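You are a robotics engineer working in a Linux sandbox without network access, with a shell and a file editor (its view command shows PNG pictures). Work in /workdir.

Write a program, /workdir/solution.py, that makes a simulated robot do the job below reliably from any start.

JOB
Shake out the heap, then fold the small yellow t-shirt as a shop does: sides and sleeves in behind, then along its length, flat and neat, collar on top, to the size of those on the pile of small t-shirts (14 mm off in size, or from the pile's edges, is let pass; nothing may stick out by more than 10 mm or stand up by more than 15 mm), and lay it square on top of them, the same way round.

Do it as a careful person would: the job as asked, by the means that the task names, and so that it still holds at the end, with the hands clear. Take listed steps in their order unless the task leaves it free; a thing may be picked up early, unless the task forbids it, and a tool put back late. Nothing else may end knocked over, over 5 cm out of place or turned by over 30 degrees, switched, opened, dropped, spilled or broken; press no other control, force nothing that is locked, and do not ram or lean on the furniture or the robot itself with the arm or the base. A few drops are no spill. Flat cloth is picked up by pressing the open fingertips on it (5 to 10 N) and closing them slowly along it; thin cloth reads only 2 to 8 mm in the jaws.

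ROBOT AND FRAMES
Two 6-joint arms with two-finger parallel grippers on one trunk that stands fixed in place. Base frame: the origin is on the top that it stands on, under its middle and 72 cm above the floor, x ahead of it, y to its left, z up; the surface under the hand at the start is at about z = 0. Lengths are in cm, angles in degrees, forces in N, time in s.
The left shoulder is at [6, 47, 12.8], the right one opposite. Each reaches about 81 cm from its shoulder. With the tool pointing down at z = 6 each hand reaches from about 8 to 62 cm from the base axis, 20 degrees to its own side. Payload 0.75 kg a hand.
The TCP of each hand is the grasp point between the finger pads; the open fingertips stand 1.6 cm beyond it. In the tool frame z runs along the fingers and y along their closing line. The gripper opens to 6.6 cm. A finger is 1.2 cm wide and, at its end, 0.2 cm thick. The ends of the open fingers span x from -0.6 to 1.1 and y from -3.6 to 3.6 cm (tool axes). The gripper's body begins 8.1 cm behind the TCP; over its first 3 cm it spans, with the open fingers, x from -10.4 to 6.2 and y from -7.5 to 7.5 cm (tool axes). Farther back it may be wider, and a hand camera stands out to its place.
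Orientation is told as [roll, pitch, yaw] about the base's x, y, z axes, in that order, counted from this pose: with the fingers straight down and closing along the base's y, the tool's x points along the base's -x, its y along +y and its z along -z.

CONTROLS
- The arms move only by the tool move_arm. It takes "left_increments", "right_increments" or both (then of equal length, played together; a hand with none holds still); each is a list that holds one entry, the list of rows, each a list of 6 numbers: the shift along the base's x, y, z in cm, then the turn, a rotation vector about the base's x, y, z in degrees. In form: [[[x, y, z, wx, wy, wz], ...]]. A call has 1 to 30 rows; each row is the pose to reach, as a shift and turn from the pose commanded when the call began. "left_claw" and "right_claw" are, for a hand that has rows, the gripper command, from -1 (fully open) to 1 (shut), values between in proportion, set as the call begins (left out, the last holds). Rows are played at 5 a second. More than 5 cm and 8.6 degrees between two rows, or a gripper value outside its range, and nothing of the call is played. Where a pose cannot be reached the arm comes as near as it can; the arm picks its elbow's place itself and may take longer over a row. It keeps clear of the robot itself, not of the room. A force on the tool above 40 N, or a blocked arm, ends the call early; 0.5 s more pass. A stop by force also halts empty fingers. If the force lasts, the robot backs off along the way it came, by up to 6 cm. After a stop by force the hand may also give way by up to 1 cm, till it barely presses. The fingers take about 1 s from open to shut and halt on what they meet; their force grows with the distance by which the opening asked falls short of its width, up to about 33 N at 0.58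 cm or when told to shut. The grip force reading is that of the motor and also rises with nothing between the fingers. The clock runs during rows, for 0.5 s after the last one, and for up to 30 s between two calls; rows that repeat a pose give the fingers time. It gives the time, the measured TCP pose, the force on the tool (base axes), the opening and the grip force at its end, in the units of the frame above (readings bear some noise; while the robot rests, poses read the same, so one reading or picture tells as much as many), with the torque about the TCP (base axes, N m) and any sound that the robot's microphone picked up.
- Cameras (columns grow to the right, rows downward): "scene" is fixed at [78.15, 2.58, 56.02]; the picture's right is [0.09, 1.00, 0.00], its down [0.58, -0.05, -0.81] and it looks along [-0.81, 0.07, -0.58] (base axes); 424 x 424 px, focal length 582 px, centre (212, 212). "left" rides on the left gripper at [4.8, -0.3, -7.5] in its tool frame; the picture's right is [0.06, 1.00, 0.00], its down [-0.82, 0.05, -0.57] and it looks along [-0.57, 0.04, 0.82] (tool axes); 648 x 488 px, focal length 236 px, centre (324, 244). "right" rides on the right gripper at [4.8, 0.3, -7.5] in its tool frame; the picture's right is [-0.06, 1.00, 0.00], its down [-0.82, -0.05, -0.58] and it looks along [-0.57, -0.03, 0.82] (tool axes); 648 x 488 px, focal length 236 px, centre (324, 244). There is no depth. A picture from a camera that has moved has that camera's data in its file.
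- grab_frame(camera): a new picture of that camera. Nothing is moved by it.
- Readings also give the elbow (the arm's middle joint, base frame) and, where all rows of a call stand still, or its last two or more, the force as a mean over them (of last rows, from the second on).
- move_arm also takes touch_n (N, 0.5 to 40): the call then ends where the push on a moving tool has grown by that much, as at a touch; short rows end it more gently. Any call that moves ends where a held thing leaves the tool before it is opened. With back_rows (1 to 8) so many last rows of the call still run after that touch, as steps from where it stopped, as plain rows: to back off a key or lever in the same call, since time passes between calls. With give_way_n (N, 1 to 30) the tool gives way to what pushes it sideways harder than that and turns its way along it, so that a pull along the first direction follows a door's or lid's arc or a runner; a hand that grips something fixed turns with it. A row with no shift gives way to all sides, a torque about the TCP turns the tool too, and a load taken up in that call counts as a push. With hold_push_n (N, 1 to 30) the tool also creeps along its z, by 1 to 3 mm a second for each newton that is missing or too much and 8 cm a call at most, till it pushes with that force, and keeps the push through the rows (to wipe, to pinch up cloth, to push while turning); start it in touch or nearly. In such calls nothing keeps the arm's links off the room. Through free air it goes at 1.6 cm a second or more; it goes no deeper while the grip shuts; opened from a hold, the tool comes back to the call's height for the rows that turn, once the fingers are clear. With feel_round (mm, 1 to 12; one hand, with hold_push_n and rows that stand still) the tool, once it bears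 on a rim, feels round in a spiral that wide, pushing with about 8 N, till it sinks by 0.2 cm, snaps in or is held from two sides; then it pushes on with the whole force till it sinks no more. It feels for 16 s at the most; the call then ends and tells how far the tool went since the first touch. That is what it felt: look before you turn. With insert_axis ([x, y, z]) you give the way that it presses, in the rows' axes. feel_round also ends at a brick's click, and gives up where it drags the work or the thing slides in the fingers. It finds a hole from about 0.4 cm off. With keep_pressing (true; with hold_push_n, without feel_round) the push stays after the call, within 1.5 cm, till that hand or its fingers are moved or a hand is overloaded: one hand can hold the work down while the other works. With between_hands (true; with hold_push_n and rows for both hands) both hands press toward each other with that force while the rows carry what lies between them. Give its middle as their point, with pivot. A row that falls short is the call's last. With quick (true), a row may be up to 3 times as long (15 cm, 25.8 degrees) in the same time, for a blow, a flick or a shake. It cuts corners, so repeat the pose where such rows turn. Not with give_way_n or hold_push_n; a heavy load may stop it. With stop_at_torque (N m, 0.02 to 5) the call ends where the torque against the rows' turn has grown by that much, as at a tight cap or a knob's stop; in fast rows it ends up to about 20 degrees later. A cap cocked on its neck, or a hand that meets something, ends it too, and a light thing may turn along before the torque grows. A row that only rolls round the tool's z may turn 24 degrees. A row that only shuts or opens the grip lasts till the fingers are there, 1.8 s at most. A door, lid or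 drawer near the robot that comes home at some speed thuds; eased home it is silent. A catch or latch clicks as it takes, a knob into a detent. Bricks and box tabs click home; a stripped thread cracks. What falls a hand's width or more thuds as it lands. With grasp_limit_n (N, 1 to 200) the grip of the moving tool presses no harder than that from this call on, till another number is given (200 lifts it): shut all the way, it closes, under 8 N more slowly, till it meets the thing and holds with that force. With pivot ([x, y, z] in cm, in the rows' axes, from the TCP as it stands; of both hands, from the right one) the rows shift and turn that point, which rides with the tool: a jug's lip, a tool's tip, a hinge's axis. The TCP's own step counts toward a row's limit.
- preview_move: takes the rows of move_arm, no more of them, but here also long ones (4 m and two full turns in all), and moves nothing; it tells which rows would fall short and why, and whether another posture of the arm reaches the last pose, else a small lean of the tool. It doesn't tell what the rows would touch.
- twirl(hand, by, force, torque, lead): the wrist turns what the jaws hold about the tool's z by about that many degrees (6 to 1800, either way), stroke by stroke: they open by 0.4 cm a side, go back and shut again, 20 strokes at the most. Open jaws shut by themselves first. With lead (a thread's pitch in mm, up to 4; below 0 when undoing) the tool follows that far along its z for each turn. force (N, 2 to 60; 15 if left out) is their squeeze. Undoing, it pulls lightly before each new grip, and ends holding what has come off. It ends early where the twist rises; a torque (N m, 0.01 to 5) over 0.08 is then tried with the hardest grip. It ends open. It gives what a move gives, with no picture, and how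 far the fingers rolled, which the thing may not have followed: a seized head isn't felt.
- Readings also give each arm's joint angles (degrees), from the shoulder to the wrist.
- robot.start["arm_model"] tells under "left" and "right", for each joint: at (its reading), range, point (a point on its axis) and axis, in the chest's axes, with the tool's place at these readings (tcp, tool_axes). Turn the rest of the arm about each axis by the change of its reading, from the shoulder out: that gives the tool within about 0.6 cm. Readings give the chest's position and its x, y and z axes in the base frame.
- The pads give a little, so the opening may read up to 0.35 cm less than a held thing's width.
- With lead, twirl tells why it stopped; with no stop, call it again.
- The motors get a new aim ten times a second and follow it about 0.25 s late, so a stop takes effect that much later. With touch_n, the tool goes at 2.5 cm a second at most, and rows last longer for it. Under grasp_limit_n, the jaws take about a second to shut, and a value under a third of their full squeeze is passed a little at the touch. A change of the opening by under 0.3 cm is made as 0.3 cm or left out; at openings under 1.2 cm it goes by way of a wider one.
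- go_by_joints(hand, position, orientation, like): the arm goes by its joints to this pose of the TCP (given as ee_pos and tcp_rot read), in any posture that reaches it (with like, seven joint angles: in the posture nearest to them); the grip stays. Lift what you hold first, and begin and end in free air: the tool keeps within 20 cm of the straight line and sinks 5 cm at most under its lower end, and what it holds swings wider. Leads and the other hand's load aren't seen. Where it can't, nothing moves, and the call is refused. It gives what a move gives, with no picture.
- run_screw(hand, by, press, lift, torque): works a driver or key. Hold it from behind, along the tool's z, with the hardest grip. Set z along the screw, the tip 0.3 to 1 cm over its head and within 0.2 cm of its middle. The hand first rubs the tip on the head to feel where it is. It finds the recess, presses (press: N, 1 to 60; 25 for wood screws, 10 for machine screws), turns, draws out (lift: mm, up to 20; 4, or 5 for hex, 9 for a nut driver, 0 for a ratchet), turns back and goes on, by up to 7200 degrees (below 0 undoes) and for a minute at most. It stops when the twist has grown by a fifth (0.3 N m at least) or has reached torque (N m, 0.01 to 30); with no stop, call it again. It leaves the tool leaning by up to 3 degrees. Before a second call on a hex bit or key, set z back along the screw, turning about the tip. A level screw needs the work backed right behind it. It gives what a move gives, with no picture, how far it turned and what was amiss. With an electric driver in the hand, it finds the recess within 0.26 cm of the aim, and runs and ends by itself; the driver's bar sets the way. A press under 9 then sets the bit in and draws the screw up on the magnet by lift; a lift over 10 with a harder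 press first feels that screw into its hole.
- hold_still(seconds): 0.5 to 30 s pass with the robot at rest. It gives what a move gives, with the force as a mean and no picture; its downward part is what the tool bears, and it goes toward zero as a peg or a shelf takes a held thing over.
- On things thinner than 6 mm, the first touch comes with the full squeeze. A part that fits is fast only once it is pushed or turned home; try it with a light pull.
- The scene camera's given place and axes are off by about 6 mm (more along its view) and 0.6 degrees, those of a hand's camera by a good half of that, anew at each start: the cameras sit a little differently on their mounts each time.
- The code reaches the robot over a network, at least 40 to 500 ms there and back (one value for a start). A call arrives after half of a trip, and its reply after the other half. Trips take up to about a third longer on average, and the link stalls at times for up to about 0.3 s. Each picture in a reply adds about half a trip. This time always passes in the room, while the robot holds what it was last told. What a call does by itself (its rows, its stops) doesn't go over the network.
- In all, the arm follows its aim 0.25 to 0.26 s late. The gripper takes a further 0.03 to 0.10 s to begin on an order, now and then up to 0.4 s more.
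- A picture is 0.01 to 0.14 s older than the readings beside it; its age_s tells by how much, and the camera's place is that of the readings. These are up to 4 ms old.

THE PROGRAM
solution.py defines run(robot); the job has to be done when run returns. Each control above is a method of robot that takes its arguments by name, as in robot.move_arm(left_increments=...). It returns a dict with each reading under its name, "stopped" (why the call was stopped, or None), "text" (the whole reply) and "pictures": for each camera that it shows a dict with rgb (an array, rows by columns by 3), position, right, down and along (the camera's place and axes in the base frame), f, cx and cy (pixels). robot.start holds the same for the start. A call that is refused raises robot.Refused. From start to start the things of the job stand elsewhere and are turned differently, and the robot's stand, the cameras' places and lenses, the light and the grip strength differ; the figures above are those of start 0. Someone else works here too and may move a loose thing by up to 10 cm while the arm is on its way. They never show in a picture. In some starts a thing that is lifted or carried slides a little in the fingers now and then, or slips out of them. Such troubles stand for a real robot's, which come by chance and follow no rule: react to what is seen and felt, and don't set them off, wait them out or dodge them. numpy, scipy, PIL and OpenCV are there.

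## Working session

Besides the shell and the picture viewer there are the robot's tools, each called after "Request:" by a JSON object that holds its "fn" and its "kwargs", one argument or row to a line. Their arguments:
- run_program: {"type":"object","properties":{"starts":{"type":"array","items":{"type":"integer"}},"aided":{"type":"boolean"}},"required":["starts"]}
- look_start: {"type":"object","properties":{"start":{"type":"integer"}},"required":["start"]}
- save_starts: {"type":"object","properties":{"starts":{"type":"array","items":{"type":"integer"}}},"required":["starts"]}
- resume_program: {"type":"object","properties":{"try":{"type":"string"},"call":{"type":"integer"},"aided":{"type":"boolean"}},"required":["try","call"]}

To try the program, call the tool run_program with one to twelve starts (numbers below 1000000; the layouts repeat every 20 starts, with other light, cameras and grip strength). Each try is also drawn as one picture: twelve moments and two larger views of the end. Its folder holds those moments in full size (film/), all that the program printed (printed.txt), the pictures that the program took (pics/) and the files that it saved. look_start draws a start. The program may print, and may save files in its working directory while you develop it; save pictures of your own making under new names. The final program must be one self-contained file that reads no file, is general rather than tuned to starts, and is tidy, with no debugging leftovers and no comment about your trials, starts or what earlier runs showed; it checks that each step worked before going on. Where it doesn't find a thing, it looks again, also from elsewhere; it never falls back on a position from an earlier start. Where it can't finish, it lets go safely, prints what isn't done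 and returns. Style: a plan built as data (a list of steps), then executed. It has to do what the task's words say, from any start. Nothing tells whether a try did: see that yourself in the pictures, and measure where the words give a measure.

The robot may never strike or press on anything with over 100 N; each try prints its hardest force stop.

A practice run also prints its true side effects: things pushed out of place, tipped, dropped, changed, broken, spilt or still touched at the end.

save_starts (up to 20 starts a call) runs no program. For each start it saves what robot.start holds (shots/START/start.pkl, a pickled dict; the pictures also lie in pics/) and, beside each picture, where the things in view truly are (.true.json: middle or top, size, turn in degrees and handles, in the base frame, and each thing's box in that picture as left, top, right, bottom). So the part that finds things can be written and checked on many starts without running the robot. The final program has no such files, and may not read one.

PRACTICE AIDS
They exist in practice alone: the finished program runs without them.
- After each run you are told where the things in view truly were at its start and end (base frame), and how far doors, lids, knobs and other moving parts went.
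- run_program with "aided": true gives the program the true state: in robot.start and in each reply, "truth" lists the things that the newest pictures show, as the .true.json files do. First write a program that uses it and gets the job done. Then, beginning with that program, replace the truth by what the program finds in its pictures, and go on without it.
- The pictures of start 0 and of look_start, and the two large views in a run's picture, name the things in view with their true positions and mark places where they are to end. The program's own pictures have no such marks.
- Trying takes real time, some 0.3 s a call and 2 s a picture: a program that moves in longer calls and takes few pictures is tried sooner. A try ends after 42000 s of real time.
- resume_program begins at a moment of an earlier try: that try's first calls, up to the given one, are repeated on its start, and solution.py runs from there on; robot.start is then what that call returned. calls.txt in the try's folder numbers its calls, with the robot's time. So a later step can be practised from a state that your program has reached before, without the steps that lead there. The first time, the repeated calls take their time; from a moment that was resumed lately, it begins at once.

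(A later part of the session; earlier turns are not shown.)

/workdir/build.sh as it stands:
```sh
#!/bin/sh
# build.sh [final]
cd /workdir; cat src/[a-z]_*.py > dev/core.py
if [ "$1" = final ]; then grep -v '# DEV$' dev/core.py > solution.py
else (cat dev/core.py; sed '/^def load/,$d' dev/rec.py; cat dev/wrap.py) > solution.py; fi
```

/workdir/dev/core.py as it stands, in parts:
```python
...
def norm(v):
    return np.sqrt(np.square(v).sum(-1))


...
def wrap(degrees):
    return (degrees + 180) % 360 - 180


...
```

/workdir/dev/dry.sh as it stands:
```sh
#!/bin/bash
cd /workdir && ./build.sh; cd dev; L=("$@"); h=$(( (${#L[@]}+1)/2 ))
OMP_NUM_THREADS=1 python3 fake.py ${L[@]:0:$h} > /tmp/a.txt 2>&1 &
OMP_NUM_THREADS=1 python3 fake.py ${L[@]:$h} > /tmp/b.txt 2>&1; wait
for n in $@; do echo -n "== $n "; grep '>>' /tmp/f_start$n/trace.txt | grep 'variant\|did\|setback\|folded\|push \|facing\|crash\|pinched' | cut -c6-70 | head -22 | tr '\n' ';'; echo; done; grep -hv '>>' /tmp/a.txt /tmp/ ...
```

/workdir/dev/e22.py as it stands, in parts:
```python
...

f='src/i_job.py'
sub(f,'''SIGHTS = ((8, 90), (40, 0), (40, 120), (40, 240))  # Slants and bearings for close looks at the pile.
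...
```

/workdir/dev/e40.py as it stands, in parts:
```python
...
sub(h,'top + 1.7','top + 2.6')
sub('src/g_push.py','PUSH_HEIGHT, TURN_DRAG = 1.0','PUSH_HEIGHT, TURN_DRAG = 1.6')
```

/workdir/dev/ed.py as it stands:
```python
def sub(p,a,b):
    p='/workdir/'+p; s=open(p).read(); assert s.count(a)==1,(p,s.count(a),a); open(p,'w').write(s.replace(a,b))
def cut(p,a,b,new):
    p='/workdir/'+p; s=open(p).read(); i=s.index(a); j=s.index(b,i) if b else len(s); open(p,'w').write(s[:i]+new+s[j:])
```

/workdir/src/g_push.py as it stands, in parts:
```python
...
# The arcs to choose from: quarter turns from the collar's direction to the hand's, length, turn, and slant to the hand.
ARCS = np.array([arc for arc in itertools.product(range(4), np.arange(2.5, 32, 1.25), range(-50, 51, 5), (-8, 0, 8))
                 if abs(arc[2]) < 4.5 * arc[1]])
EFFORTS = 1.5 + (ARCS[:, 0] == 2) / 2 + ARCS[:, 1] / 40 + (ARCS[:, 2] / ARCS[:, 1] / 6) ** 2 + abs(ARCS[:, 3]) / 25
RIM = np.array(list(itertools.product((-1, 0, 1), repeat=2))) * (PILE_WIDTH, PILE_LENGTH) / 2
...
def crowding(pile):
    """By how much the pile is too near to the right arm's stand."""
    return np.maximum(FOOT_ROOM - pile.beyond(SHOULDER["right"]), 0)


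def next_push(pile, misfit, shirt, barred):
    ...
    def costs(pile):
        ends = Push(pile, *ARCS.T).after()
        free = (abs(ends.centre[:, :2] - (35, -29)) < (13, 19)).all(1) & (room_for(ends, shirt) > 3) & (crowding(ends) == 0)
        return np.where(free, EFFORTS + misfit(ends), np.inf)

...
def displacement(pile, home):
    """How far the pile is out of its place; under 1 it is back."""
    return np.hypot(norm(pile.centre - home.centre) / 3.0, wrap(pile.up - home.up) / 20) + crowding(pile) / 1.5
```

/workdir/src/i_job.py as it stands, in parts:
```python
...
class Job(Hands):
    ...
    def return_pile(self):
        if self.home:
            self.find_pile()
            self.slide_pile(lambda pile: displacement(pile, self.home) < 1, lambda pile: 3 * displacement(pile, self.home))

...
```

```bash
cd /workdir && cat dev/fake.py dev/t60.py; cat dev/rec.py
```

```text
"""Kinematic stand-in with a paper shirt: only for catching crashes, reach and row limits."""
import pickle, numpy as np, sys, os, importlib.util, json, glob, cv2
from scipy.spatial.transform import Rotation as Rot
import core
from core import at,norm,unit,heading,azimuth,Frame,UP
class Fake:
    class Refused(Exception): pass
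    def __init__(s,n):
        s.start=pickle.load(open(f'/workdir/shots/{n%20}/start.pkl','rb')); s.T={}; s.rng=np.random.default_rng(n)
        for f in glob.glob(f'/workdir/shots/{n%20}/pics/*.true.json'):
            for t in json.load(open(f))['things']: s.T[t['name']]=t
        s.start['truth']=list(s.T.values()); s.st=dict(s.start); s.k=0; s.X=None; s.held={}; s.top=0; s.up=1
        g=np.array([(a,d) for a in np.arange(-21,21,.3) for d in np.arange(0,36,.3) if cv2.pointPolygonTest(np.float32(core.PATTERN),(a,d),True)>=.2])
        H,C=core.HEM_CORNER,core.CUFF_TOP
        s.U=np.r_[[(-H[0],H[1]),H,C,(-C[0],C[1]),core.NAPE],g]
        s.fl=np.array([norm(s.U-(a,7.8))<1 for a in(-4.4,0,4.4)]); s.start['pictures']={c:s.grab_frame(c)['pictures'][c] for c in s.start['pictures']}
    def truth(s):
        if s.X is not None: s.T['small yellow t-shirt']=dict(s.T['small yellow t-shirt'],own_corners=s.X[:4].round(1).tolist(),neck=s.X[4].round(1).tolist())
        return list(s.T.values())
    def tip(s,h):
        M=Rot.from_euler('xyz',s.st[h+'_tcp_rot'],degrees=True).as_matrix(); return np.array(s.st[h+'_ee_pos'])-1.6*M[:,2],M
    def grab_frame(s,camera):
        p=dict(s.start['pictures'][camera])
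        if camera!='scene':
            t,M=s.tip(camera); M0=Rot.from_euler('xyz',s.start[camera+'_tcp_rot'],degrees=True).as_matrix(); D=M@M0.T
            p['position']=s.st[camera+'_ee_pos']+D@np.subtract(p['position'],s.start[camera+'_ee_pos'])
            for k in('right','down','along'): p[k]=D@p[k]
        im=np.zeros_like(p['rgb']); im[:]=(170,115,70); ax=np.array([p['right'],p['down'],p['along']]).T
        def dots(X,col):
            L=(X-p['position'])@ax; L=L[L[:,2]>2]
            for l in L: cv2.circle(im,(int(16*(p['cx']-.5+p['f']*l[0]/l[2])),int(16*(p['cy']-.5+p['f']*l[1]/l[2]))),int(16*.25*p['f']/l[2]),col,-1,shift=4)
        w=s.T['folded white t-shirt']; u=w['yaw']+90; F=Frame(at(w['centre'],3.5)+7.8*heading(u)+.5*heading(u+90),u); k=(abs(s.U[:,0])<8)&(s.U[:,1]<17.6)
        dots(F.point(s.U[k]),(215,212,208))
        q=norm((s.U-(0,0))/(5.2,5.5)); dots(F.point(s.U[(q>.7)&(q<.95)]),(185,182,180))
        for f,c in zip(s.fl,((215,70,60),(130,80,170),(215,70,60))): dots(F.point(s.U[f]),c)
        X=s.X
        if X is None:
            c=np.array(s.T['small yellow t-shirt']['own_corners'])[[0,2,3]]; X=np.array([at(c[0]+a*(c[1]-c[0])+b*(c[2]-c[0]),.3) for a in np.arange(0,1,.012) for b in np.arange(0,1-a,.012)])
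        up=s.up
        if len(s.held)==2 and s.top>30 and s.X is not None:
            l,r=s.tip('left')[0],s.tip('right')[0]; X=(l+r)/2+np.outer(s.U[:,0],unit(l-r))+np.outer(s.U[:,1]-34,UP)
            up=(norm(s.held['left']-s.X[0])<norm(s.held['left']-s.X[1]))==((p['position']-l)@np.cross(l-r,UP)>0)
        dots(X,(190,165,70))
        if s.X is not None and up:
            for f,c in zip(s.fl,((215,90,60),(130,90,140),(215,90,60))): dots(X[f],c)
        p['rgb']=im; return {'pictures':{camera:p},'text':'taken','truth':s.truth()}
    def drop(s):
        A=np.array(list(s.held.values())); B=np.array([at(s.tip(h)[0]) for h in s.held])
        if s.top>26 and len(A)==2:
            U=s.U[[2,3]][::s.rng.choice([1,-1])] if s.X is None else s.U[[norm(s.X-a).argmin() for a in A]]
            e=unit(U[0]-U[1]); q=s.U-U.mean(0); E=unit(B[0]-B[1]); N=np.cross(E,UP); N*=np.sign(N@([29,4,0]-B.mean(0))); d=q@[e[1],-e[0]]
            s.X=B.mean(0)+np.outer(q@e,E)+np.outer(abs(d) if s.X is None else d*np.sign(d.mean()),N)+.3*UP
            s.up=np.cross(s.X[4]-s.X[0],s.X[1]-s.X[0])[2]<0
        elif s.X is None: pass
        elif len(A)==1: s.X=(s.X-s.X.mean(0))*[1,1,0]+B[0]-(9,0,-.3)
        elif s.top>17.5:
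            e=unit(A[0]-A[1]); q=s.X-A.mean(0); E=unit(B[0]-B[1]); s.X=B.mean(0)+np.outer(q@e,E)+np.outer(abs(q@np.cross(e,UP)),np.cross(E,UP))+5*UP; s.up=1
        elif len(A)==2 and norm(A[0]-A[1])>24:
            e=unit(A[0]-A[1]); n=np.cross(e,UP); q=s.X-A.mean(0); d=q@n; E=unit(B[0]-B[1]); s.X=B.mean(0)+np.outer(q@e,E)+np.outer(abs(d)*np.sign(d.mean()),np.cross(E,UP))+.3*UP
        elif norm(A-B).max()>5 and norm(B-at(s.X.mean(0))).min()<norm(A-at(s.X.mean(0))).max()+3:
            for a,b in zip(A,B):
                e=unit(a-b); d=(s.X-(a+b)/2)@e; k=(d>0)&((norm(s.X-a)<14)|(norm(a-b)>26)); s.X=s.X-np.outer(2*d*k,e)
        s.held={}; s.top=0
    def move_arm(s,**k):
        s.st=dict(s.st); s.k+=1
        if any(k.get(h+'_claw',1)<1 for h in s.held): s.drop()
        for h in('left','right'):
            if h+'_increments' not in k: continue
            rows=np.array(k[h+'_increments'][0]); assert 1<=len(rows)<=30; q=3 if k.get('quick') else 1
            a=np.r_[np.zeros((1,6)),rows]; assert np.linalg.norm(np.diff(a[:,:3],axis=0),axis=1).max()<=5*q,'step'
            r=Rot.from_rotvec(a[:,3:],degrees=True); assert np.degrees((r[1:]*r[:-1].inv()).magnitude()).max()<=8.6*q,'turn'
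            R0=Rot.from_euler('xyz',s.st[h+'_tcp_rot'],degrees=True)
            if h in s.held: s.top=max(s.top,s.st[h+'_ee_pos'][2]+rows[:,2].max()-1.6)
            s.st[h+'_ee_pos']=list(np.round(s.st[h+'_ee_pos']+rows[-1,:3],2)); s.st[h+'_tcp_rot']=list(np.round((r[-1]*R0).as_euler('xyz',degrees=True),1))
            if h+'_claw' in k:
                assert -1<=k[h+'_claw']<=1; s.st[h+'_finger_gap']=max(.4,3.3*(1-k[h+'_claw']))
                if k[h+'_claw']==1: s.held[h]=at(s.tip(h)[0])
        s.st['t']+=len(rows)*.2+.7+2*('hold_push_n' in k); s.st['truth']=s.truth()
        return s.st
if __name__=='__main__':
    sp=importlib.util.spec_from_file_location('sol','/workdir/solution.py'); m=importlib.util.module_from_spec(sp); sp.loader.exec_module(m)
    m.fit_camera_errors=core.fit_camera_errors=lambda V:({k:0*v for k,v in core.SPREAD.items()},{'left':999,'right':999})
    m.MOST_LAYINGS=core.MOST_LAYINGS=int(os.environ.get("ML",1))
    op=m.next_push
    def pp(p):
        g=p.after(); f.T['folded white t-shirt']=dict(f.T['folded white t-shirt'],centre=list(at(g.centre,3)),yaw=g.up-90)
        if f.X is not None and f.X[:,2].mean()>4: f.X=g.centre+(f.X-p.pile.centre)@core.turn((g.up-p.pile.up)*UP).T
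        return p
    m.next_push=lambda *a: pp(op(*a))
    for n in sys.argv[1:]:
        os.makedirs(f'/tmp/f_start{n}',exist_ok=True); os.chdir(f'/tmp/f_start{n}'); f=Fake(int(n)); m.run(f); print(n,'t',round(f.st['t']),'off',None if f.X is None else np.round((f.X.min(0)+f.X.max(0))/2-f.T['folded white t-shirt']['centre'],1))
        os.system("grep '>>' trace.txt | grep -i 'setback' | cut -c1-150; rm -f log.pk")
from core import *; import time,sys,json,glob
rng=np.random.default_rng(int(sys.argv[1]))
P=[(29,-26.8,-22),(27.6,-42.1,-17),(33.8,-41.1,15),(28,-32.2,-7),(27.2,-47.7,6),(28.9,-29,32),(30,-31.6,31),(25.7,-41.2,18),(30.1,-40.9,12),(31.1,-24.8,-37),(36.2,-32.7,37),(36.9,-30.6,-6),(29.1,-32.9,19),(36.2,-42.6,-7),(36.5,-41.6,17),(29.2,-41,-1),(33.6,-31.3,-31),(35.3,-25.9,-32),(34.7,-31.8,1),(29.1,-35.2,16)]
F=Frame(FOLDING_PLACE.point((1.5,0)),FOLDING_PLACE.up); pl=F.place(MAP)
shirt=Patch((abs(pl[...,0])<7.8)&(pl[...,1]>0)&(pl[...,1]<35),np.ones(MAP.shape[:2],bool))
def do(p):
    q=p._replace(slant=p.slant*rng.random(),length=p.length+rng.normal(0,.6),spin=p.spin*(1 if rng.random()>.1 else .65)+rng.normal(0,3)).after()
    return q._replace(centre=q.centre+at(rng.normal(0,.4,2)))
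f=lambda b:'(%.0f %.0f %.0f)'%(*b.centre[:2],b.up)
for n in map(int,sys.argv[2:]):
    x,y,u=P[n%20]; home=pile=Box(at((x,y)),u,16.3,17.8); s='%d '%n+f(home); t=time.time(); k=0
    try:
        while out_of_hand(pile)>=.5 and k<6:
            p=next_push(pile,unhandiness,shirt,[]); pile=do(p); k+=1; s+=' %s%d/%.0f/%.0f/%.0f>'%(push_poses(p)[0][0],*p[1:])+f(p.after())+f(pile)
        s+=' room %.1f oh %.1f ||'%(room_for(pile,shirt),out_of_hand(pile))
        while displacement(pile,home)>=1 and k<12:
            p=next_push(pile,lambda b:3*displacement(b,home),None,[]); pile=do(p); k+=1; s+=' %s%d/%.0f/%.0f/%.0f>'%(push_poses(p)[0][0],*p[1:])+f(pile)
    except Setback as e: s+=str(e)
    print(s,'%.0fs'%((time.time()-t)/max(k,1)),flush=True)
"""Development only: wraps the robot and records every call."""
import cv2, time, pickle, json, numpy as np, os, traceback
class Rec:
    def __init__(s,robot,limit=600):
        s.limit=limit
        s._r=robot; s.start=robot.start; s.Refused=robot.Refused; s.t0=time.time(); s.n=0; s.f=open('trace.txt','w'); s.p=open('log.pk','wb'); s.last=robot.start
        s.things={}; s._truth(robot.start); s.dump(dict(what='start',reply=robot.start))
    def dump(s,e):
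        if (e.get('reply') or {}).get('pictures'):
            e=dict(e,reply=dict(e['reply'],pictures={c:dict(p,rgb=cv2.imencode('.jpg',p['rgb'][...,::-1],[cv2.IMWRITE_JPEG_QUALITY,96,cv2.IMWRITE_JPEG_SAMPLING_FACTOR,cv2.IMWRITE_JPEG_SAMPLING_FACTOR_444])[1]) for c,p in e['reply']['pictures'].items() if e['what']!='move_arm'}))
        pickle.dump(e,s.p); s.p.flush()
    def _truth(s,r):
        for t in r.get('truth') or []: s.things[t['name']]=t
    @property
    def shirt(s): return s.things.get('small yellow t-shirt')
    def say(s,*a): print('  >>',*a,file=s.f,flush=True); s.dump(dict(what='say',text=' '.join(map(str,a)),n=s.n))
    def __getattr__(s,name):
        def call(**k):
            if time.time()-s.t0>60*(s.limit-12*('hold_push_n' in k)): raise TimeoutError
            r=getattr(s._r,name)(**k); s.n+=1; s._truth(r)
            if 'left_ee_pos' in r: s.last=r
            who='/'.join(f.name for f in traceback.extract_stack()[:-1] if f.name not in('<module>','run','play','move','main','call','<lambda>','_run_code','_run_module_as_main'))
            s.dump(dict(what=name,n=s.n,who=who,args=k,reply=r,last={a:b for a,b in s.last.items() if a!='pictures'}))
            o={a:b for a,b in k.items() if 'incr' not in a}
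            print(f"#{s.n} {who} {o} t={r.get('t')} real={time.time()-s.t0:.0f}",file=s.f)
            if 'left_ee_pos' in r:
                for h in ('left','right'):
                    if h+'_increments' in k: print('     ',h,len(k[h+'_increments'][0]),r[h+'_ee_pos'],r[h+'_tcp_rot'],'F',r[h+'_ft_force'],'gap',r[h+'_finger_gap'],r[h+'_grasp_force'],file=s.f)
                extra=r['text'].split('chest axes')[1].split('\n')[1:]
                if extra or r['stopped']: print('      !!',r['stopped'],extra,file=s.f)
                t=s.shirt
                if t: print('      shirt',t['own_corners'],t['neck'],t['lies_open'],t['top_z'],file=s.f)
            s.f.flush()
            return r
        return call
def start_number():
    import re
    m=re.search(r'start(\d+)',os.getcwd()); return int(m.group(1)) if m else 0
def load(run):
    out=[]
    with open(f'/workdir/runs/{run}/log.pk','rb') as f:
        while True:
            try: out.append(pickle.load(f))
            except EOFError: return out
            for p in ((out[-1].get('reply') or {}).get('pictures') or {}).values():
                if p['rgb'].ndim<3: p['rgb']=np.ascontiguousarray(cv2.imdecode(p['rgb'],1)[...,::-1])
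```

```bash
cd /workdir/dev && (OMP_NUM_THREADS=1 python3 t60.py 1 4 4 4 4 4 7 7 7 > /tmp/a.txt & OMP_NUM_THREADS=1 python3 t60.py 2 9 9 9 17 17 17 13 14 > /tmp/b.txt; wait; cat /tmp/a.txt /tmp/b.txt); cat t55.py t64.py
```

```text
4 (27 -48 6) r1/29/5/0>(23 -19 11)(24 -18 7) r0/6/10/0>(30 -17 17)(31 -17 18) room 3.9 oh -3.2 || r3/31/-25/-8>(33 -48 -5) r2/4/10/0>(30 -47 4) 2s
4 (27 -48 6) r1/29/5/0>(23 -19 11)(24 -20 10) r0/6/10/0>(30 -19 20)(29 -18 26) room 4.0 oh -1.7 || r3/30/-35/-8>(34 -47 3) r2/5/0/0>(29 -47 4) 2s
4 (27 -48 6) r1/29/5/0>(23 -19 11)(24 -19 9) r0/6/10/0>(30 -17 19)(29 -18 18) room 4.3 oh -1.1 || r3/30/-20/-8>(32 -48 -5) r2/2/5/0>(30 -48 1) 2s
4 (27 -48 6) r1/29/5/0>(23 -19 11)(23 -19 12) r0/8/5/0>(30 -18 17)(29 -18 18) room 4.8 oh -1.1 || r3/30/-15/-8>(34 -48 3) r2/5/5/-8>(29 -49 5) 2s
4 (27 -48 6) r1/29/5/0>(23 -19 11)(22 -19 12) r0/8/5/0>(30 -17 17)(30 -18 18) room 4.3 oh -3.0 || r3/30/-20/-8>(35 -47 6) r2/5/0/0>(29 -47 7) 2s
7 (26 -41 18) r1/22/-20/0>(23 -19 -2)(23 -20 -0) r0/8/20/8>(30 -18 20)(31 -19 18) room 5.8 oh -1.5 || r3/20/-5/0>(36 -39 11) r2/8/5/0>(29 -40 20) r1/2/0/0>(29 -39 21) r3/2/-5/-8>(29 -40 14) r3/2/0/0>(30 -43 14) r1/4/5/8>(29 -39 21) r1/10/0/0>(26 -30 21) r3/11/-5/-8>(29 -41 13) r1/2/5/0>(28 -39 26) r3/2/-5/-8>(29 -41 22) 1s
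7 (26 -41 18) r1/22/-20/0>(23 -19 -2)(24 -21 -7) r0/9/30/8>(32 -18 23)(31 -18 29) room 3.7 oh -1.0 || r3/21/-10/0>(41 -37 28) r2/14/-10/-8>(29 -42 20) 2s
7 (26 -41 18) r1/22/-20/0>(23 -19 -2)(22 -19 -2) r0/8/20/0>(30 -18 18)(29 -18 10) room 5.4 oh 0.1 || r3/22/-5/-8>(31 -41 6) r2/2/5/0>(28 -42 13) 2s
9 (31 -25 -37) r1/11/50/-8>(35 -15 13)(35 -14 6) room 2.2 oh -1.0 || l3/5/0/0>(36 -20 4) r3/8/-30/0>(35 -27 -26) r2/4/-10/0>(32 -25 -36) 3s
9 (31 -25 -37) r1/11/50/-8>(35 -15 13)(34 -14 8) room 2.6 oh -1.9 || l3/4/0/0>(34 -18 10) r3/9/-35/-8>(33 -26 -26) 3s
9 (31 -25 -37) r1/11/50/-8>(35 -15 13)(34 -14 16) room 2.6 oh -3.1 || r3/12/-50/8>(32 -26 -38) 3s
17 (35 -26 -32) r1/11/50/8>(35 -15 18)(36 -15 19) room 2.8 oh -2.4 || r3/12/-50/8>(34 -26 -37) 3s
17 (35 -26 -32) r1/11/50/8>(35 -15 18)(36 -15 22) room 3.1 oh -2.2 || r3/11/-50/0>(35 -26 -29) 3s
17 (35 -26 -32) r1/11/50/8>(35 -15 18)(37 -14 -0) l3/2/0/0>(37 -17 -0)(37 -16 -3) l3/2/5/0>(37 -19 2)(37 -19 1) r1/5/15/0>(36 -15 16)(36 -15 14) room 4.2 oh -1.0 || r3/11/-30/8>(37 -27 -14) r2/2/-10/0>(33 -25 -22) 5s
13 (36 -43 -7) r1/26/30/0>(33 -17 23)(36 -16 10) room 4.4 oh 0.1 || l3/2/-5/0>(37 -17 4) r3/5/10/0>(37 -22 10) r3/21/-20/0>(37 -43 -8) 2s
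14 (36 -42 17) r1/25/-5/0>(30 -17 12)(31 -17 10) room 4.7 oh -1.4 || r3/25/5/0>(36 -41 12) 2s
"""top view of each laying (last measure of neaten) in the true pile frame"""
from show import *
ims=[];labs=[]; Z=5.5; rows=[]
G=list(groups(sys.argv[1]))
for i,(name,n,who,E,err,said) in enumerate(G):
    if 'neaten/measure' in who and not (i+1<len(G) and 'neaten/measure' in G[i+1][2] and G[i+1][0]==name):
        P=pile_of(E[0]); v=view_of(E[0],err); s=14
        im=crop(v,P.frame,Z,12.5,s); c=lambda a,d:(int((12.5-a)*s),int((12.5+d)*s))
        cv2.rectangle(im,c(8.15,-8.9),c(-8.15,8.9),(255,0,0),1); cv2.rectangle(im,c(9.55,-10.3),c(-9.55,10.3),(0,0,255),1)
        t=E[0]['things']['small yellow t-shirt']
        for k,p in enumerate(t['own_corners']+[t['neck']]):
            a,d=P.frame.place(np.array(p)); cv2.circle(im,c(a,d),4,[(255,0,0),(0,160,0),(0,0,255),(255,0,255),(0,0,0)][k],-1)
        for p in t['corners']:
            a,d=P.frame.place(np.array(p)); cv2.drawMarker(im,c(a,d),(255,255,255),0,8)
        ims.append(im); labs.append(f'{name}#{v.n}')
mont(ims,'/workdir/view/a.jpg',5,350,labs)
from show import *
def hmap(views, frame):
    places = sheet((-12, 12), (-12, 12), CELL / 2)
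    grid = frame.point(places) + STACK_HEIGHT * UP
    lights = [view.sample(view.light, grid) for view in views]
    grains = [np.uint8(np.clip(128 + 1200 * (blur(light, 1) - blur(light, 6)), 0, 255)) for light in lights]
    slants = [(places - frame.place(view.place)) / (view.place[2] - STACK_HEIGHT) for view in views]
    flow = cv2.DISOpticalFlow_create(cv2.DISOPTICAL_FLOW_PRESET_MEDIUM)
    rises = [CELL / 2 * dot(flow.calc(grains[0], grain, None), parallax) / dot(parallax, parallax) for grain, parallax in zip(grains, slants - slants[0]) if norm(parallax).min() > 0.15]
    inside = shrunk(views[0].sample(views[0].yellow, grid) > 0.5, 3)
    return (STACK_HEIGHT + np.median(rises, 0))*inside
ims=[];labs=[]; G=list(groups(sys.argv[1]))
for i,(name,n,who,E,err,said) in enumerate(G):
    if 'neaten/measure' in who and not (i+1<len(G) and 'neaten/measure' in G[i+1][2] and G[i+1][0]==name):
        P=pile_of(E[0]); H=hmap([view_of(e,err) for e in E],P.frame)[:,::-1]
        im=cv2.applyColorMap(np.uint8(np.clip((H-5)/3*255,0,255)),cv2.COLORMAP_TURBO); im[H==0]=0
        ims.append(im); labs.append(f"{name} {E[0]['things']['small yellow t-shirt']['top_z']}")
mont(ims,'/workdir/view/a.jpg',6,260,labs)
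```

```bash
cd /workdir/dev && cat > e42.py <<'EOF'
from ed import *
sub('src/g_push.py','''    return np.hypot(norm(pile.centre - home.centre) / 3.0, wrap(pile.up - home.up) / 20) + crowding(pile) / 1.5''',
'''    return norm(np.stack([norm(pile.centre - home.centre) / 3.6, wrap(pile.up - home.up) / 21, crowding(pile) / 1.6], -1))''')
sub('src/g_push.py','''EFFORTS = 1.5 + (ARCS[:, 0] == 2) / 2 + ARCS[:, 1] / 40 + (ARCS[:, 2] / ARCS[:, 1] / 6) ** 2 + abs(ARCS[:, 3]) / 25''',
'''EFFORTS = 1.5 + ARCS[:, 1] / np.where(ARCS[:, 0] == 2, 7, 40) + (ARCS[:, 2] / ARCS[:, 1] / 6) ** 2 + abs(ARCS[:, 3]) / 25''')
sub('src/i_job.py','lambda pile: 3 * displacement(pile, self.home))','lambda pile: 4 * displacement(pile, self.home))')
sub('dev/t60.py','lambda b:3*displacement','lambda b:4*displacement')
EOF
python3 e42.py; cd ..; ./build.sh; cd dev; (OMP_NUM_THREADS=1 python3 t60.py 1 4 4 4 7 7 7 7 7 7 1 8 15 > /tmp/a.txt & OMP_NUM_THREADS=1 python3 t60.py 2 0 2 3 5 6 9 10 11 12 16 17 18 19 > /tmp/b.txt; wait; cat /tmp/a.txt /tmp/b.txt)
```

```text
4 (27 -48 6) r1/29/5/0>(23 -19 11)(24 -18 7) r0/6/10/0>(30 -17 17)(31 -17 18) room 3.9 oh -3.2 || r3/15/-35/0>(31 -32 -15) r3/16/15/0>(29 -47 -1) 2s
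4 (27 -48 6) r1/29/5/0>(23 -19 11)(24 -20 10) r0/6/10/0>(30 -19 20)(29 -18 26) room 4.0 oh -1.7 || r3/12/-40/0>(31 -30 0) r3/18/0/-8>(31 -47 0) r1/12/0/0>(31 -34 -2) r3/14/0/-8>(30 -47 -2) 2s
4 (27 -48 6) r1/29/5/0>(23 -19 11)(24 -19 8) r0/6/10/0>(30 -18 18)(31 -18 18) room 4.8 oh -2.4 || r3/11/-35/0>(32 -30 -2) r3/18/0/-8>(29 -47 -1) 2s
7 (26 -41 18) r1/22/-20/0>(23 -19 -2)(23 -18 -2) r0/9/20/0>(31 -17 18)(32 -19 10) room 6.6 oh 0.4 || r2/5/-5/0>(27 -19 6) r3/21/10/-8>(29 -41 17) 2s
7 (26 -41 18) r1/22/-20/0>(23 -19 -2)(21 -19 5) r0/9/15/0>(30 -17 20)(29 -17 22) room 2.9 oh -3.0 || r3/14/-40/0>(31 -30 -16) r3/12/25/-8>(29 -42 7) r1/2/5/8>(28 -40 10) 2s
7 (26 -41 18) r1/22/-20/0>(23 -19 -2)(22 -20 2) r0/9/20/0>(30 -18 22)(30 -18 24) room 4.5 oh -1.8 || r2/8/-15/0>(23 -20 6) r3/21/15/0>(28 -40 21) 2s
7 (26 -41 18) r1/22/-20/0>(23 -19 -2)(23 -19 -0) r0/8/20/0>(30 -18 20)(30 -17 20) room 4.1 oh -3.3 || r3/11/-50/0>(29 -28 -33) r3/11/50/0>(29 -39 25) r1/5/-5/0>(27 -34 21) r3/6/-5/-8>(28 -39 11) r3/2/5/-8>(28 -40 22) 2s
7 (26 -41 18) r1/22/-20/0>(23 -19 -2)(20 -20 11) r0/10/10/0>(29 -17 21)(29 -18 15) room 4.9 oh -0.9 || r3/11/-30/0>(29 -29 -14) r3/12/35/-8>(27 -41 7) 2s
7 (26 -41 18) r1/22/-20/0>(23 -19 -2)(22 -20 -1) r0/8/20/0>(30 -19 19)(29 -19 22) room 5.7 oh -1.4 || r3/11/-40/0>(30 -30 -23) r3/10/40/-8>(29 -41 18) 2s
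1 (28 -42 -17) r1/25/45/-8>(29 -18 28)(25 -18 27) r0/6/-10/0>(31 -16 17)(30 -16 18) room 3.2 oh -4.0 || r3/28/-25/-8>(31 -43 -7) 3s
8 (30 -41 12) r1/22/0/0>(25 -19 12)(23 -19 21) r0/6/0/0>(29 -17 21)(29 -17 23) room 3.4 oh -3.1 || r3/8/-25/0>(31 -25 -1) r3/16/10/-8>(31 -41 13) 3s
15 (29 -41 -1) r1/25/10/-8>(31 -16 9)(28 -16 11) r0/2/0/0>(31 -16 11)(31 -16 9) room 3.3 oh -2.5 || r3/25/-10/-8>(31 -40 2) 3s
0 (29 -27 -22) r1/10/40/0>(29 -17 18)(31 -17 11) room 4.6 oh -2.0 || r3/10/-35/0>(30 -27 -26) 3s
2 (34 -41 15) r1/24/5/-8>(30 -18 20)(28 -19 20) room 5.1 oh -0.9 || r3/22/-10/0>(34 -40 10) 3s
3 (28 -32 -7) r1/14/35/-8>(27 -19 28)(26 -19 23) r0/4/0/0>(29 -17 23)(30 -17 25) room 3.0 oh -2.9 || r3/15/-30/-8>(31 -32 -6) 3s
5 (29 -29 32) r1/10/-10/0>(24 -20 22)(24 -20 25) r0/6/-5/0>(30 -18 20)(31 -17 16) room 4.8 oh -2.2 || r3/10/0/0>(34 -28 16) r2/5/15/-8>(29 -29 26) 3s
6 (30 -32 31) r1/12/-5/0>(24 -21 26)(24 -21 30) r0/6/-10/0>(30 -18 20)(29 -19 19) room 5.4 oh -1.8 || r2/4/-5/0>(25 -20 15) r3/12/15/0>(29 -31 22) 3s
9 (31 -25 -37) r1/11/50/-8>(35 -15 13)(36 -14 -4) r0/4/15/0>(39 -14 11)(39 -14 9) l3/4/5/0>(40 -18 14)(41 -18 16) r3/12/15/0>(46 -30 31)(46 -30 34) r1/18/-10/8>(35 -16 24)(36 -16 24) room 2.9 oh -2.6 || r3/12/-45/0>(37 -27 -21) r2/6/-15/8>(31 -24 -40) 5s
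10 (36 -33 37) r1/16/-15/-8>(30 -18 22)(29 -17 24) room 2.5 oh -2.5 || r3/18/15/-8>(38 -32 36) 3s
11 (37 -31 -6) r1/15/30/0>(35 -16 24)(36 -17 21) room 4.6 oh -1.1 || r3/14/-30/0>(38 -30 -1) 3s
12 (29 -33 19) r1/14/0/0>(25 -20 19)(24 -20 21) r0/6/0/0>(30 -18 21)(30 -18 23) room 4.3 oh -2.2 || r2/5/-10/0>(25 -20 10) r3/14/10/0>(28 -34 14) 3s
16 (34 -31 -31) r1/16/50/8>(33 -16 19)(35 -15 16) room 3.5 oh -1.9 || r3/18/-40/0>(34 -33 -22) 4s
17 (35 -26 -32) r1/11/50/8>(35 -15 18)(36 -15 20) room 3.0 oh -2.2 || r3/12/-50/8>(35 -28 -29) 3s
18 (35 -32 1) r1/15/20/0>(32 -17 21)(32 -16 16) room 3.9 oh -2.8 || r3/16/-15/0>(35 -32 5) 3s
19 (29 -35 16) r1/16/0/0>(25 -20 16)(24 -19 20) r0/6/0/0>(30 -17 20)(30 -17 22) room 3.7 oh -3.1 || r2/6/0/0>(24 -19 21) r3/16/-5/0>(29 -36 14) 3s
```

```bash
cd /workdir/dev && cat > e43.py <<'EOF'
from ed import *
sub('src/g_push.py','np.arange(2.5, 32, 1.25)','np.arange(1.25, 32, 1.25)')
sub('src/g_push.py','(crowding(ends) == 0)','(crowding(ends) < 0.3)')
EOF
python3 e43.py; cd ..; ./build.sh; cd dev; (OMP_NUM_THREADS=1 python3 t60.py 1 4 4 4 7 7 7 7 7 7 4 4 4 > /tmp/a.txt & OMP_NUM_THREADS=1 python3 t60.py 3 9 9 9 9 17 17 17 13 13 1 > /tmp/b.txt; wait; cat /tmp/a.txt /tmp/b.txt)
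```

```text
4 (27 -48 6) r1/29/5/0>(23 -19 11)(24 -18 7) r0/6/10/0>(30 -17 17)(31 -17 18) room 3.9 oh -3.2 || r3/12/-35/0>(31 -29 -15) r3/19/15/0>(29 -47 -1) 2s
4 (27 -48 6) r1/29/5/0>(23 -19 11)(24 -20 10) r0/6/10/0>(30 -19 20)(29 -18 26) room 4.0 oh -1.7 || r3/10/-40/0>(31 -27 0) r3/20/5/-8>(31 -47 5) r2/1/0/0>(29 -47 3) 2s
4 (27 -48 6) r1/29/5/0>(23 -19 11)(23 -20 11) r0/8/10/0>(30 -18 21)(30 -18 18) room 5.3 oh -2.1 || r3/29/-25/-8>(31 -47 -7) r2/1/5/0>(29 -48 -1) 2s
7 (26 -41 18) r1/22/-20/0>(23 -19 -2)(22 -20 -1) r0/8/20/0>(29 -19 19)(30 -18 19) room 5.2 oh -2.3 || r3/12/-45/0>(31 -32 -11) r3/16/5/0>(28 -48 -5) r1/8/25/0>(27 -40 21) 2s
7 (26 -41 18) r1/22/-20/0>(23 -19 -2)(21 -19 5) r0/9/15/0>(30 -17 20)(29 -17 22) room 2.9 oh -3.0 || r3/12/-40/0>(31 -28 -16) r3/14/25/-8>(29 -42 7) r1/2/5/8>(28 -40 10) 2s
7 (26 -41 18) r1/22/-20/0>(23 -19 -2)(22 -20 2) r0/9/20/0>(30 -18 22)(30 -18 24) room 4.5 oh -1.8 || r3/21/-15/0>(35 -38 6) r2/8/15/0>(28 -40 21) 2s
7 (26 -41 18) r1/22/-20/0>(23 -19 -2)(23 -19 -0) r0/8/20/0>(30 -18 20)(30 -17 20) room 4.1 oh -3.3 || r3/14/-50/0>(29 -31 -33) r3/11/45/8>(29 -42 20) r2/1/0/0>(28 -42 21) 2s
7 (26 -41 18) r1/22/-20/0>(23 -19 -2)(24 -21 -7) r0/9/30/8>(32 -18 23)(31 -18 29) room 3.7 oh -1.0 || r3/22/-40/0>(38 -39 9) r2/10/5/0>(29 -41 10) 3s
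7 (26 -41 18) r1/22/-20/0>(23 -19 -2)(22 -19 -2) r0/8/20/0>(30 -18 18)(29 -18 10) room 5.4 oh 0.1 || r3/9/-30/0>(28 -27 -19) r3/14/35/0>(28 -41 18) 2s
4 (27 -48 6) r1/29/5/0>(23 -19 11)(25 -19 6) r0/6/15/0>(31 -18 21)(31 -18 22) room 4.5 oh -2.4 || r3/16/-45/0>(31 -33 -24) r3/14/35/0>(28 -47 13) 3s
4 (27 -48 6) r1/29/5/0>(23 -19 11)(23 -20 11) r0/8/10/0>(31 -18 21)(30 -18 30) room 3.5 oh -0.9 || r3/14/-45/0>(33 -31 -13) r3/16/15/-8>(29 -48 3) 3s
4 (27 -48 6) r1/29/5/0>(23 -19 11)(22 -19 14) r0/8/5/0>(29 -17 19)(30 -17 21) room 3.6 oh -3.6 || r3/15/-40/0>(30 -32 -21) r3/15/30/0>(29 -46 12) 2s
9 (31 -25 -37) r1/11/50/-8>(35 -15 13)(33 -16 11) room 4.1 oh -1.8 || r3/10/-40/0>(33 -26 -19) 3s
9 (31 -25 -37) r1/11/50/-8>(35 -15 13)(34 -15 12) room 3.5 oh -2.1 || l3/4/-5/0>(35 -19 13) r3/9/-35/0>(34 -27 -23) r2/4/-15/0>(32 -25 -35) 3s
9 (31 -25 -37) r1/11/50/-8>(35 -15 13)(33 -16 10) room 3.9 oh -1.6 || r3/11/-40/0>(31 -26 -30) 3s
9 (31 -25 -37) r1/11/50/-8>(35 -15 13)(34 -14 12) room 2.9 oh -2.6 || l3/2/5/0>(34 -16 18) r3/11/-50/-8>(33 -27 -35) 4s
17 (35 -26 -32) r1/11/50/8>(35 -15 18)(36 -14 12) room 3.4 oh -1.5 || l3/4/0/0>(36 -18 13) r3/9/-35/0>(36 -27 -17) 3s
17 (35 -26 -32) r1/11/50/8>(35 -15 18)(36 -14 16) room 2.9 oh -2.0 || l3/2/10/0>(37 -17 26) r3/11/-50/-8>(37 -28 -21) 4s
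17 (35 -26 -32) r1/11/50/8>(35 -15 18)(37 -15 16) room 4.0 oh -0.9 || l3/2/5/0>(38 -19 25) r3/10/-35/0>(40 -28 -17) r2/5/-15/0>(36 -25 -32) 3s
13 (36 -43 -7) r1/26/30/0>(33 -17 23)(32 -16 28) room 2.2 oh -2.8 || r3/28/-35/0>(38 -43 -2) 3s
13 (36 -43 -7) r1/26/30/0>(33 -17 23)(33 -15 20) room 2.9 oh -3.4 || r3/28/-30/0>(35 -42 -14) 3s
1 (28 -42 -17) r1/25/45/-8>(29 -18 28)(25 -18 28) r0/6/-15/0>(31 -16 13)(30 -16 11) room 3.3 oh -2.1 || r3/26/-20/0>(33 -42 -0) r2/4/-10/0>(30 -42 -8) 3s
```

```bash
cd /workdir && dev/dry.sh 184 187 | cut -c1-400; ./build.sh; cp -r src dev/src020
```

```text
== 184 facing None [30.  6.  0.] 90;facing None [30.  0.  0.] 90;did hem;facing False [30.  6.  0.] 90;did swap;did hem;folded -1;folded 1;push right [ 22.1 -20.7] 16 arc [1.0, 27.5, 10.0, 0.0];push right [ 29.2 -18.3] 21 arc [0.0, 7.5, 5.0, 0.0];pinched [0.4, 0.4] {'left': (np.float64(-78.151434134901), 20), ';folded length 0.1 34.7 14.4;push right [ 30.  -30.5] -14 arc [3.0, 12.5, -35.0, 0.0];pu
== 187 facing None [24.  6.  0.] 110;facing None [30.  6.  0.] 110;did hem;facing True [24.  6.  0.] 110;did hem;folded -1;folded 1;push right [ 22.6 -19. ] -2 arc [1.0, 22.5, -20.0, 0.0];push right [ 30. -18.] 18 arc [0.0, 7.5, 20.0, 0.0];pinched [0.4, 0.4] {'left': (np.float64(-78.13619854035139), 20),;folded length 0.1 34.7 14.4;push right [ 29.7 -28.9] -22 arc [3.0, 11.25, -40.0, 0.0];push rig
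Not done: the folded shirt is 22 mm off in size and is 27 mm off the pile's edge
184 t 276 off [2.6 0.1 2. ]
Not done: the folded shirt is 21 mm off in size and is 26 mm off the pile's edge
187 t 247 off [2.4 0.5 2. ]
```

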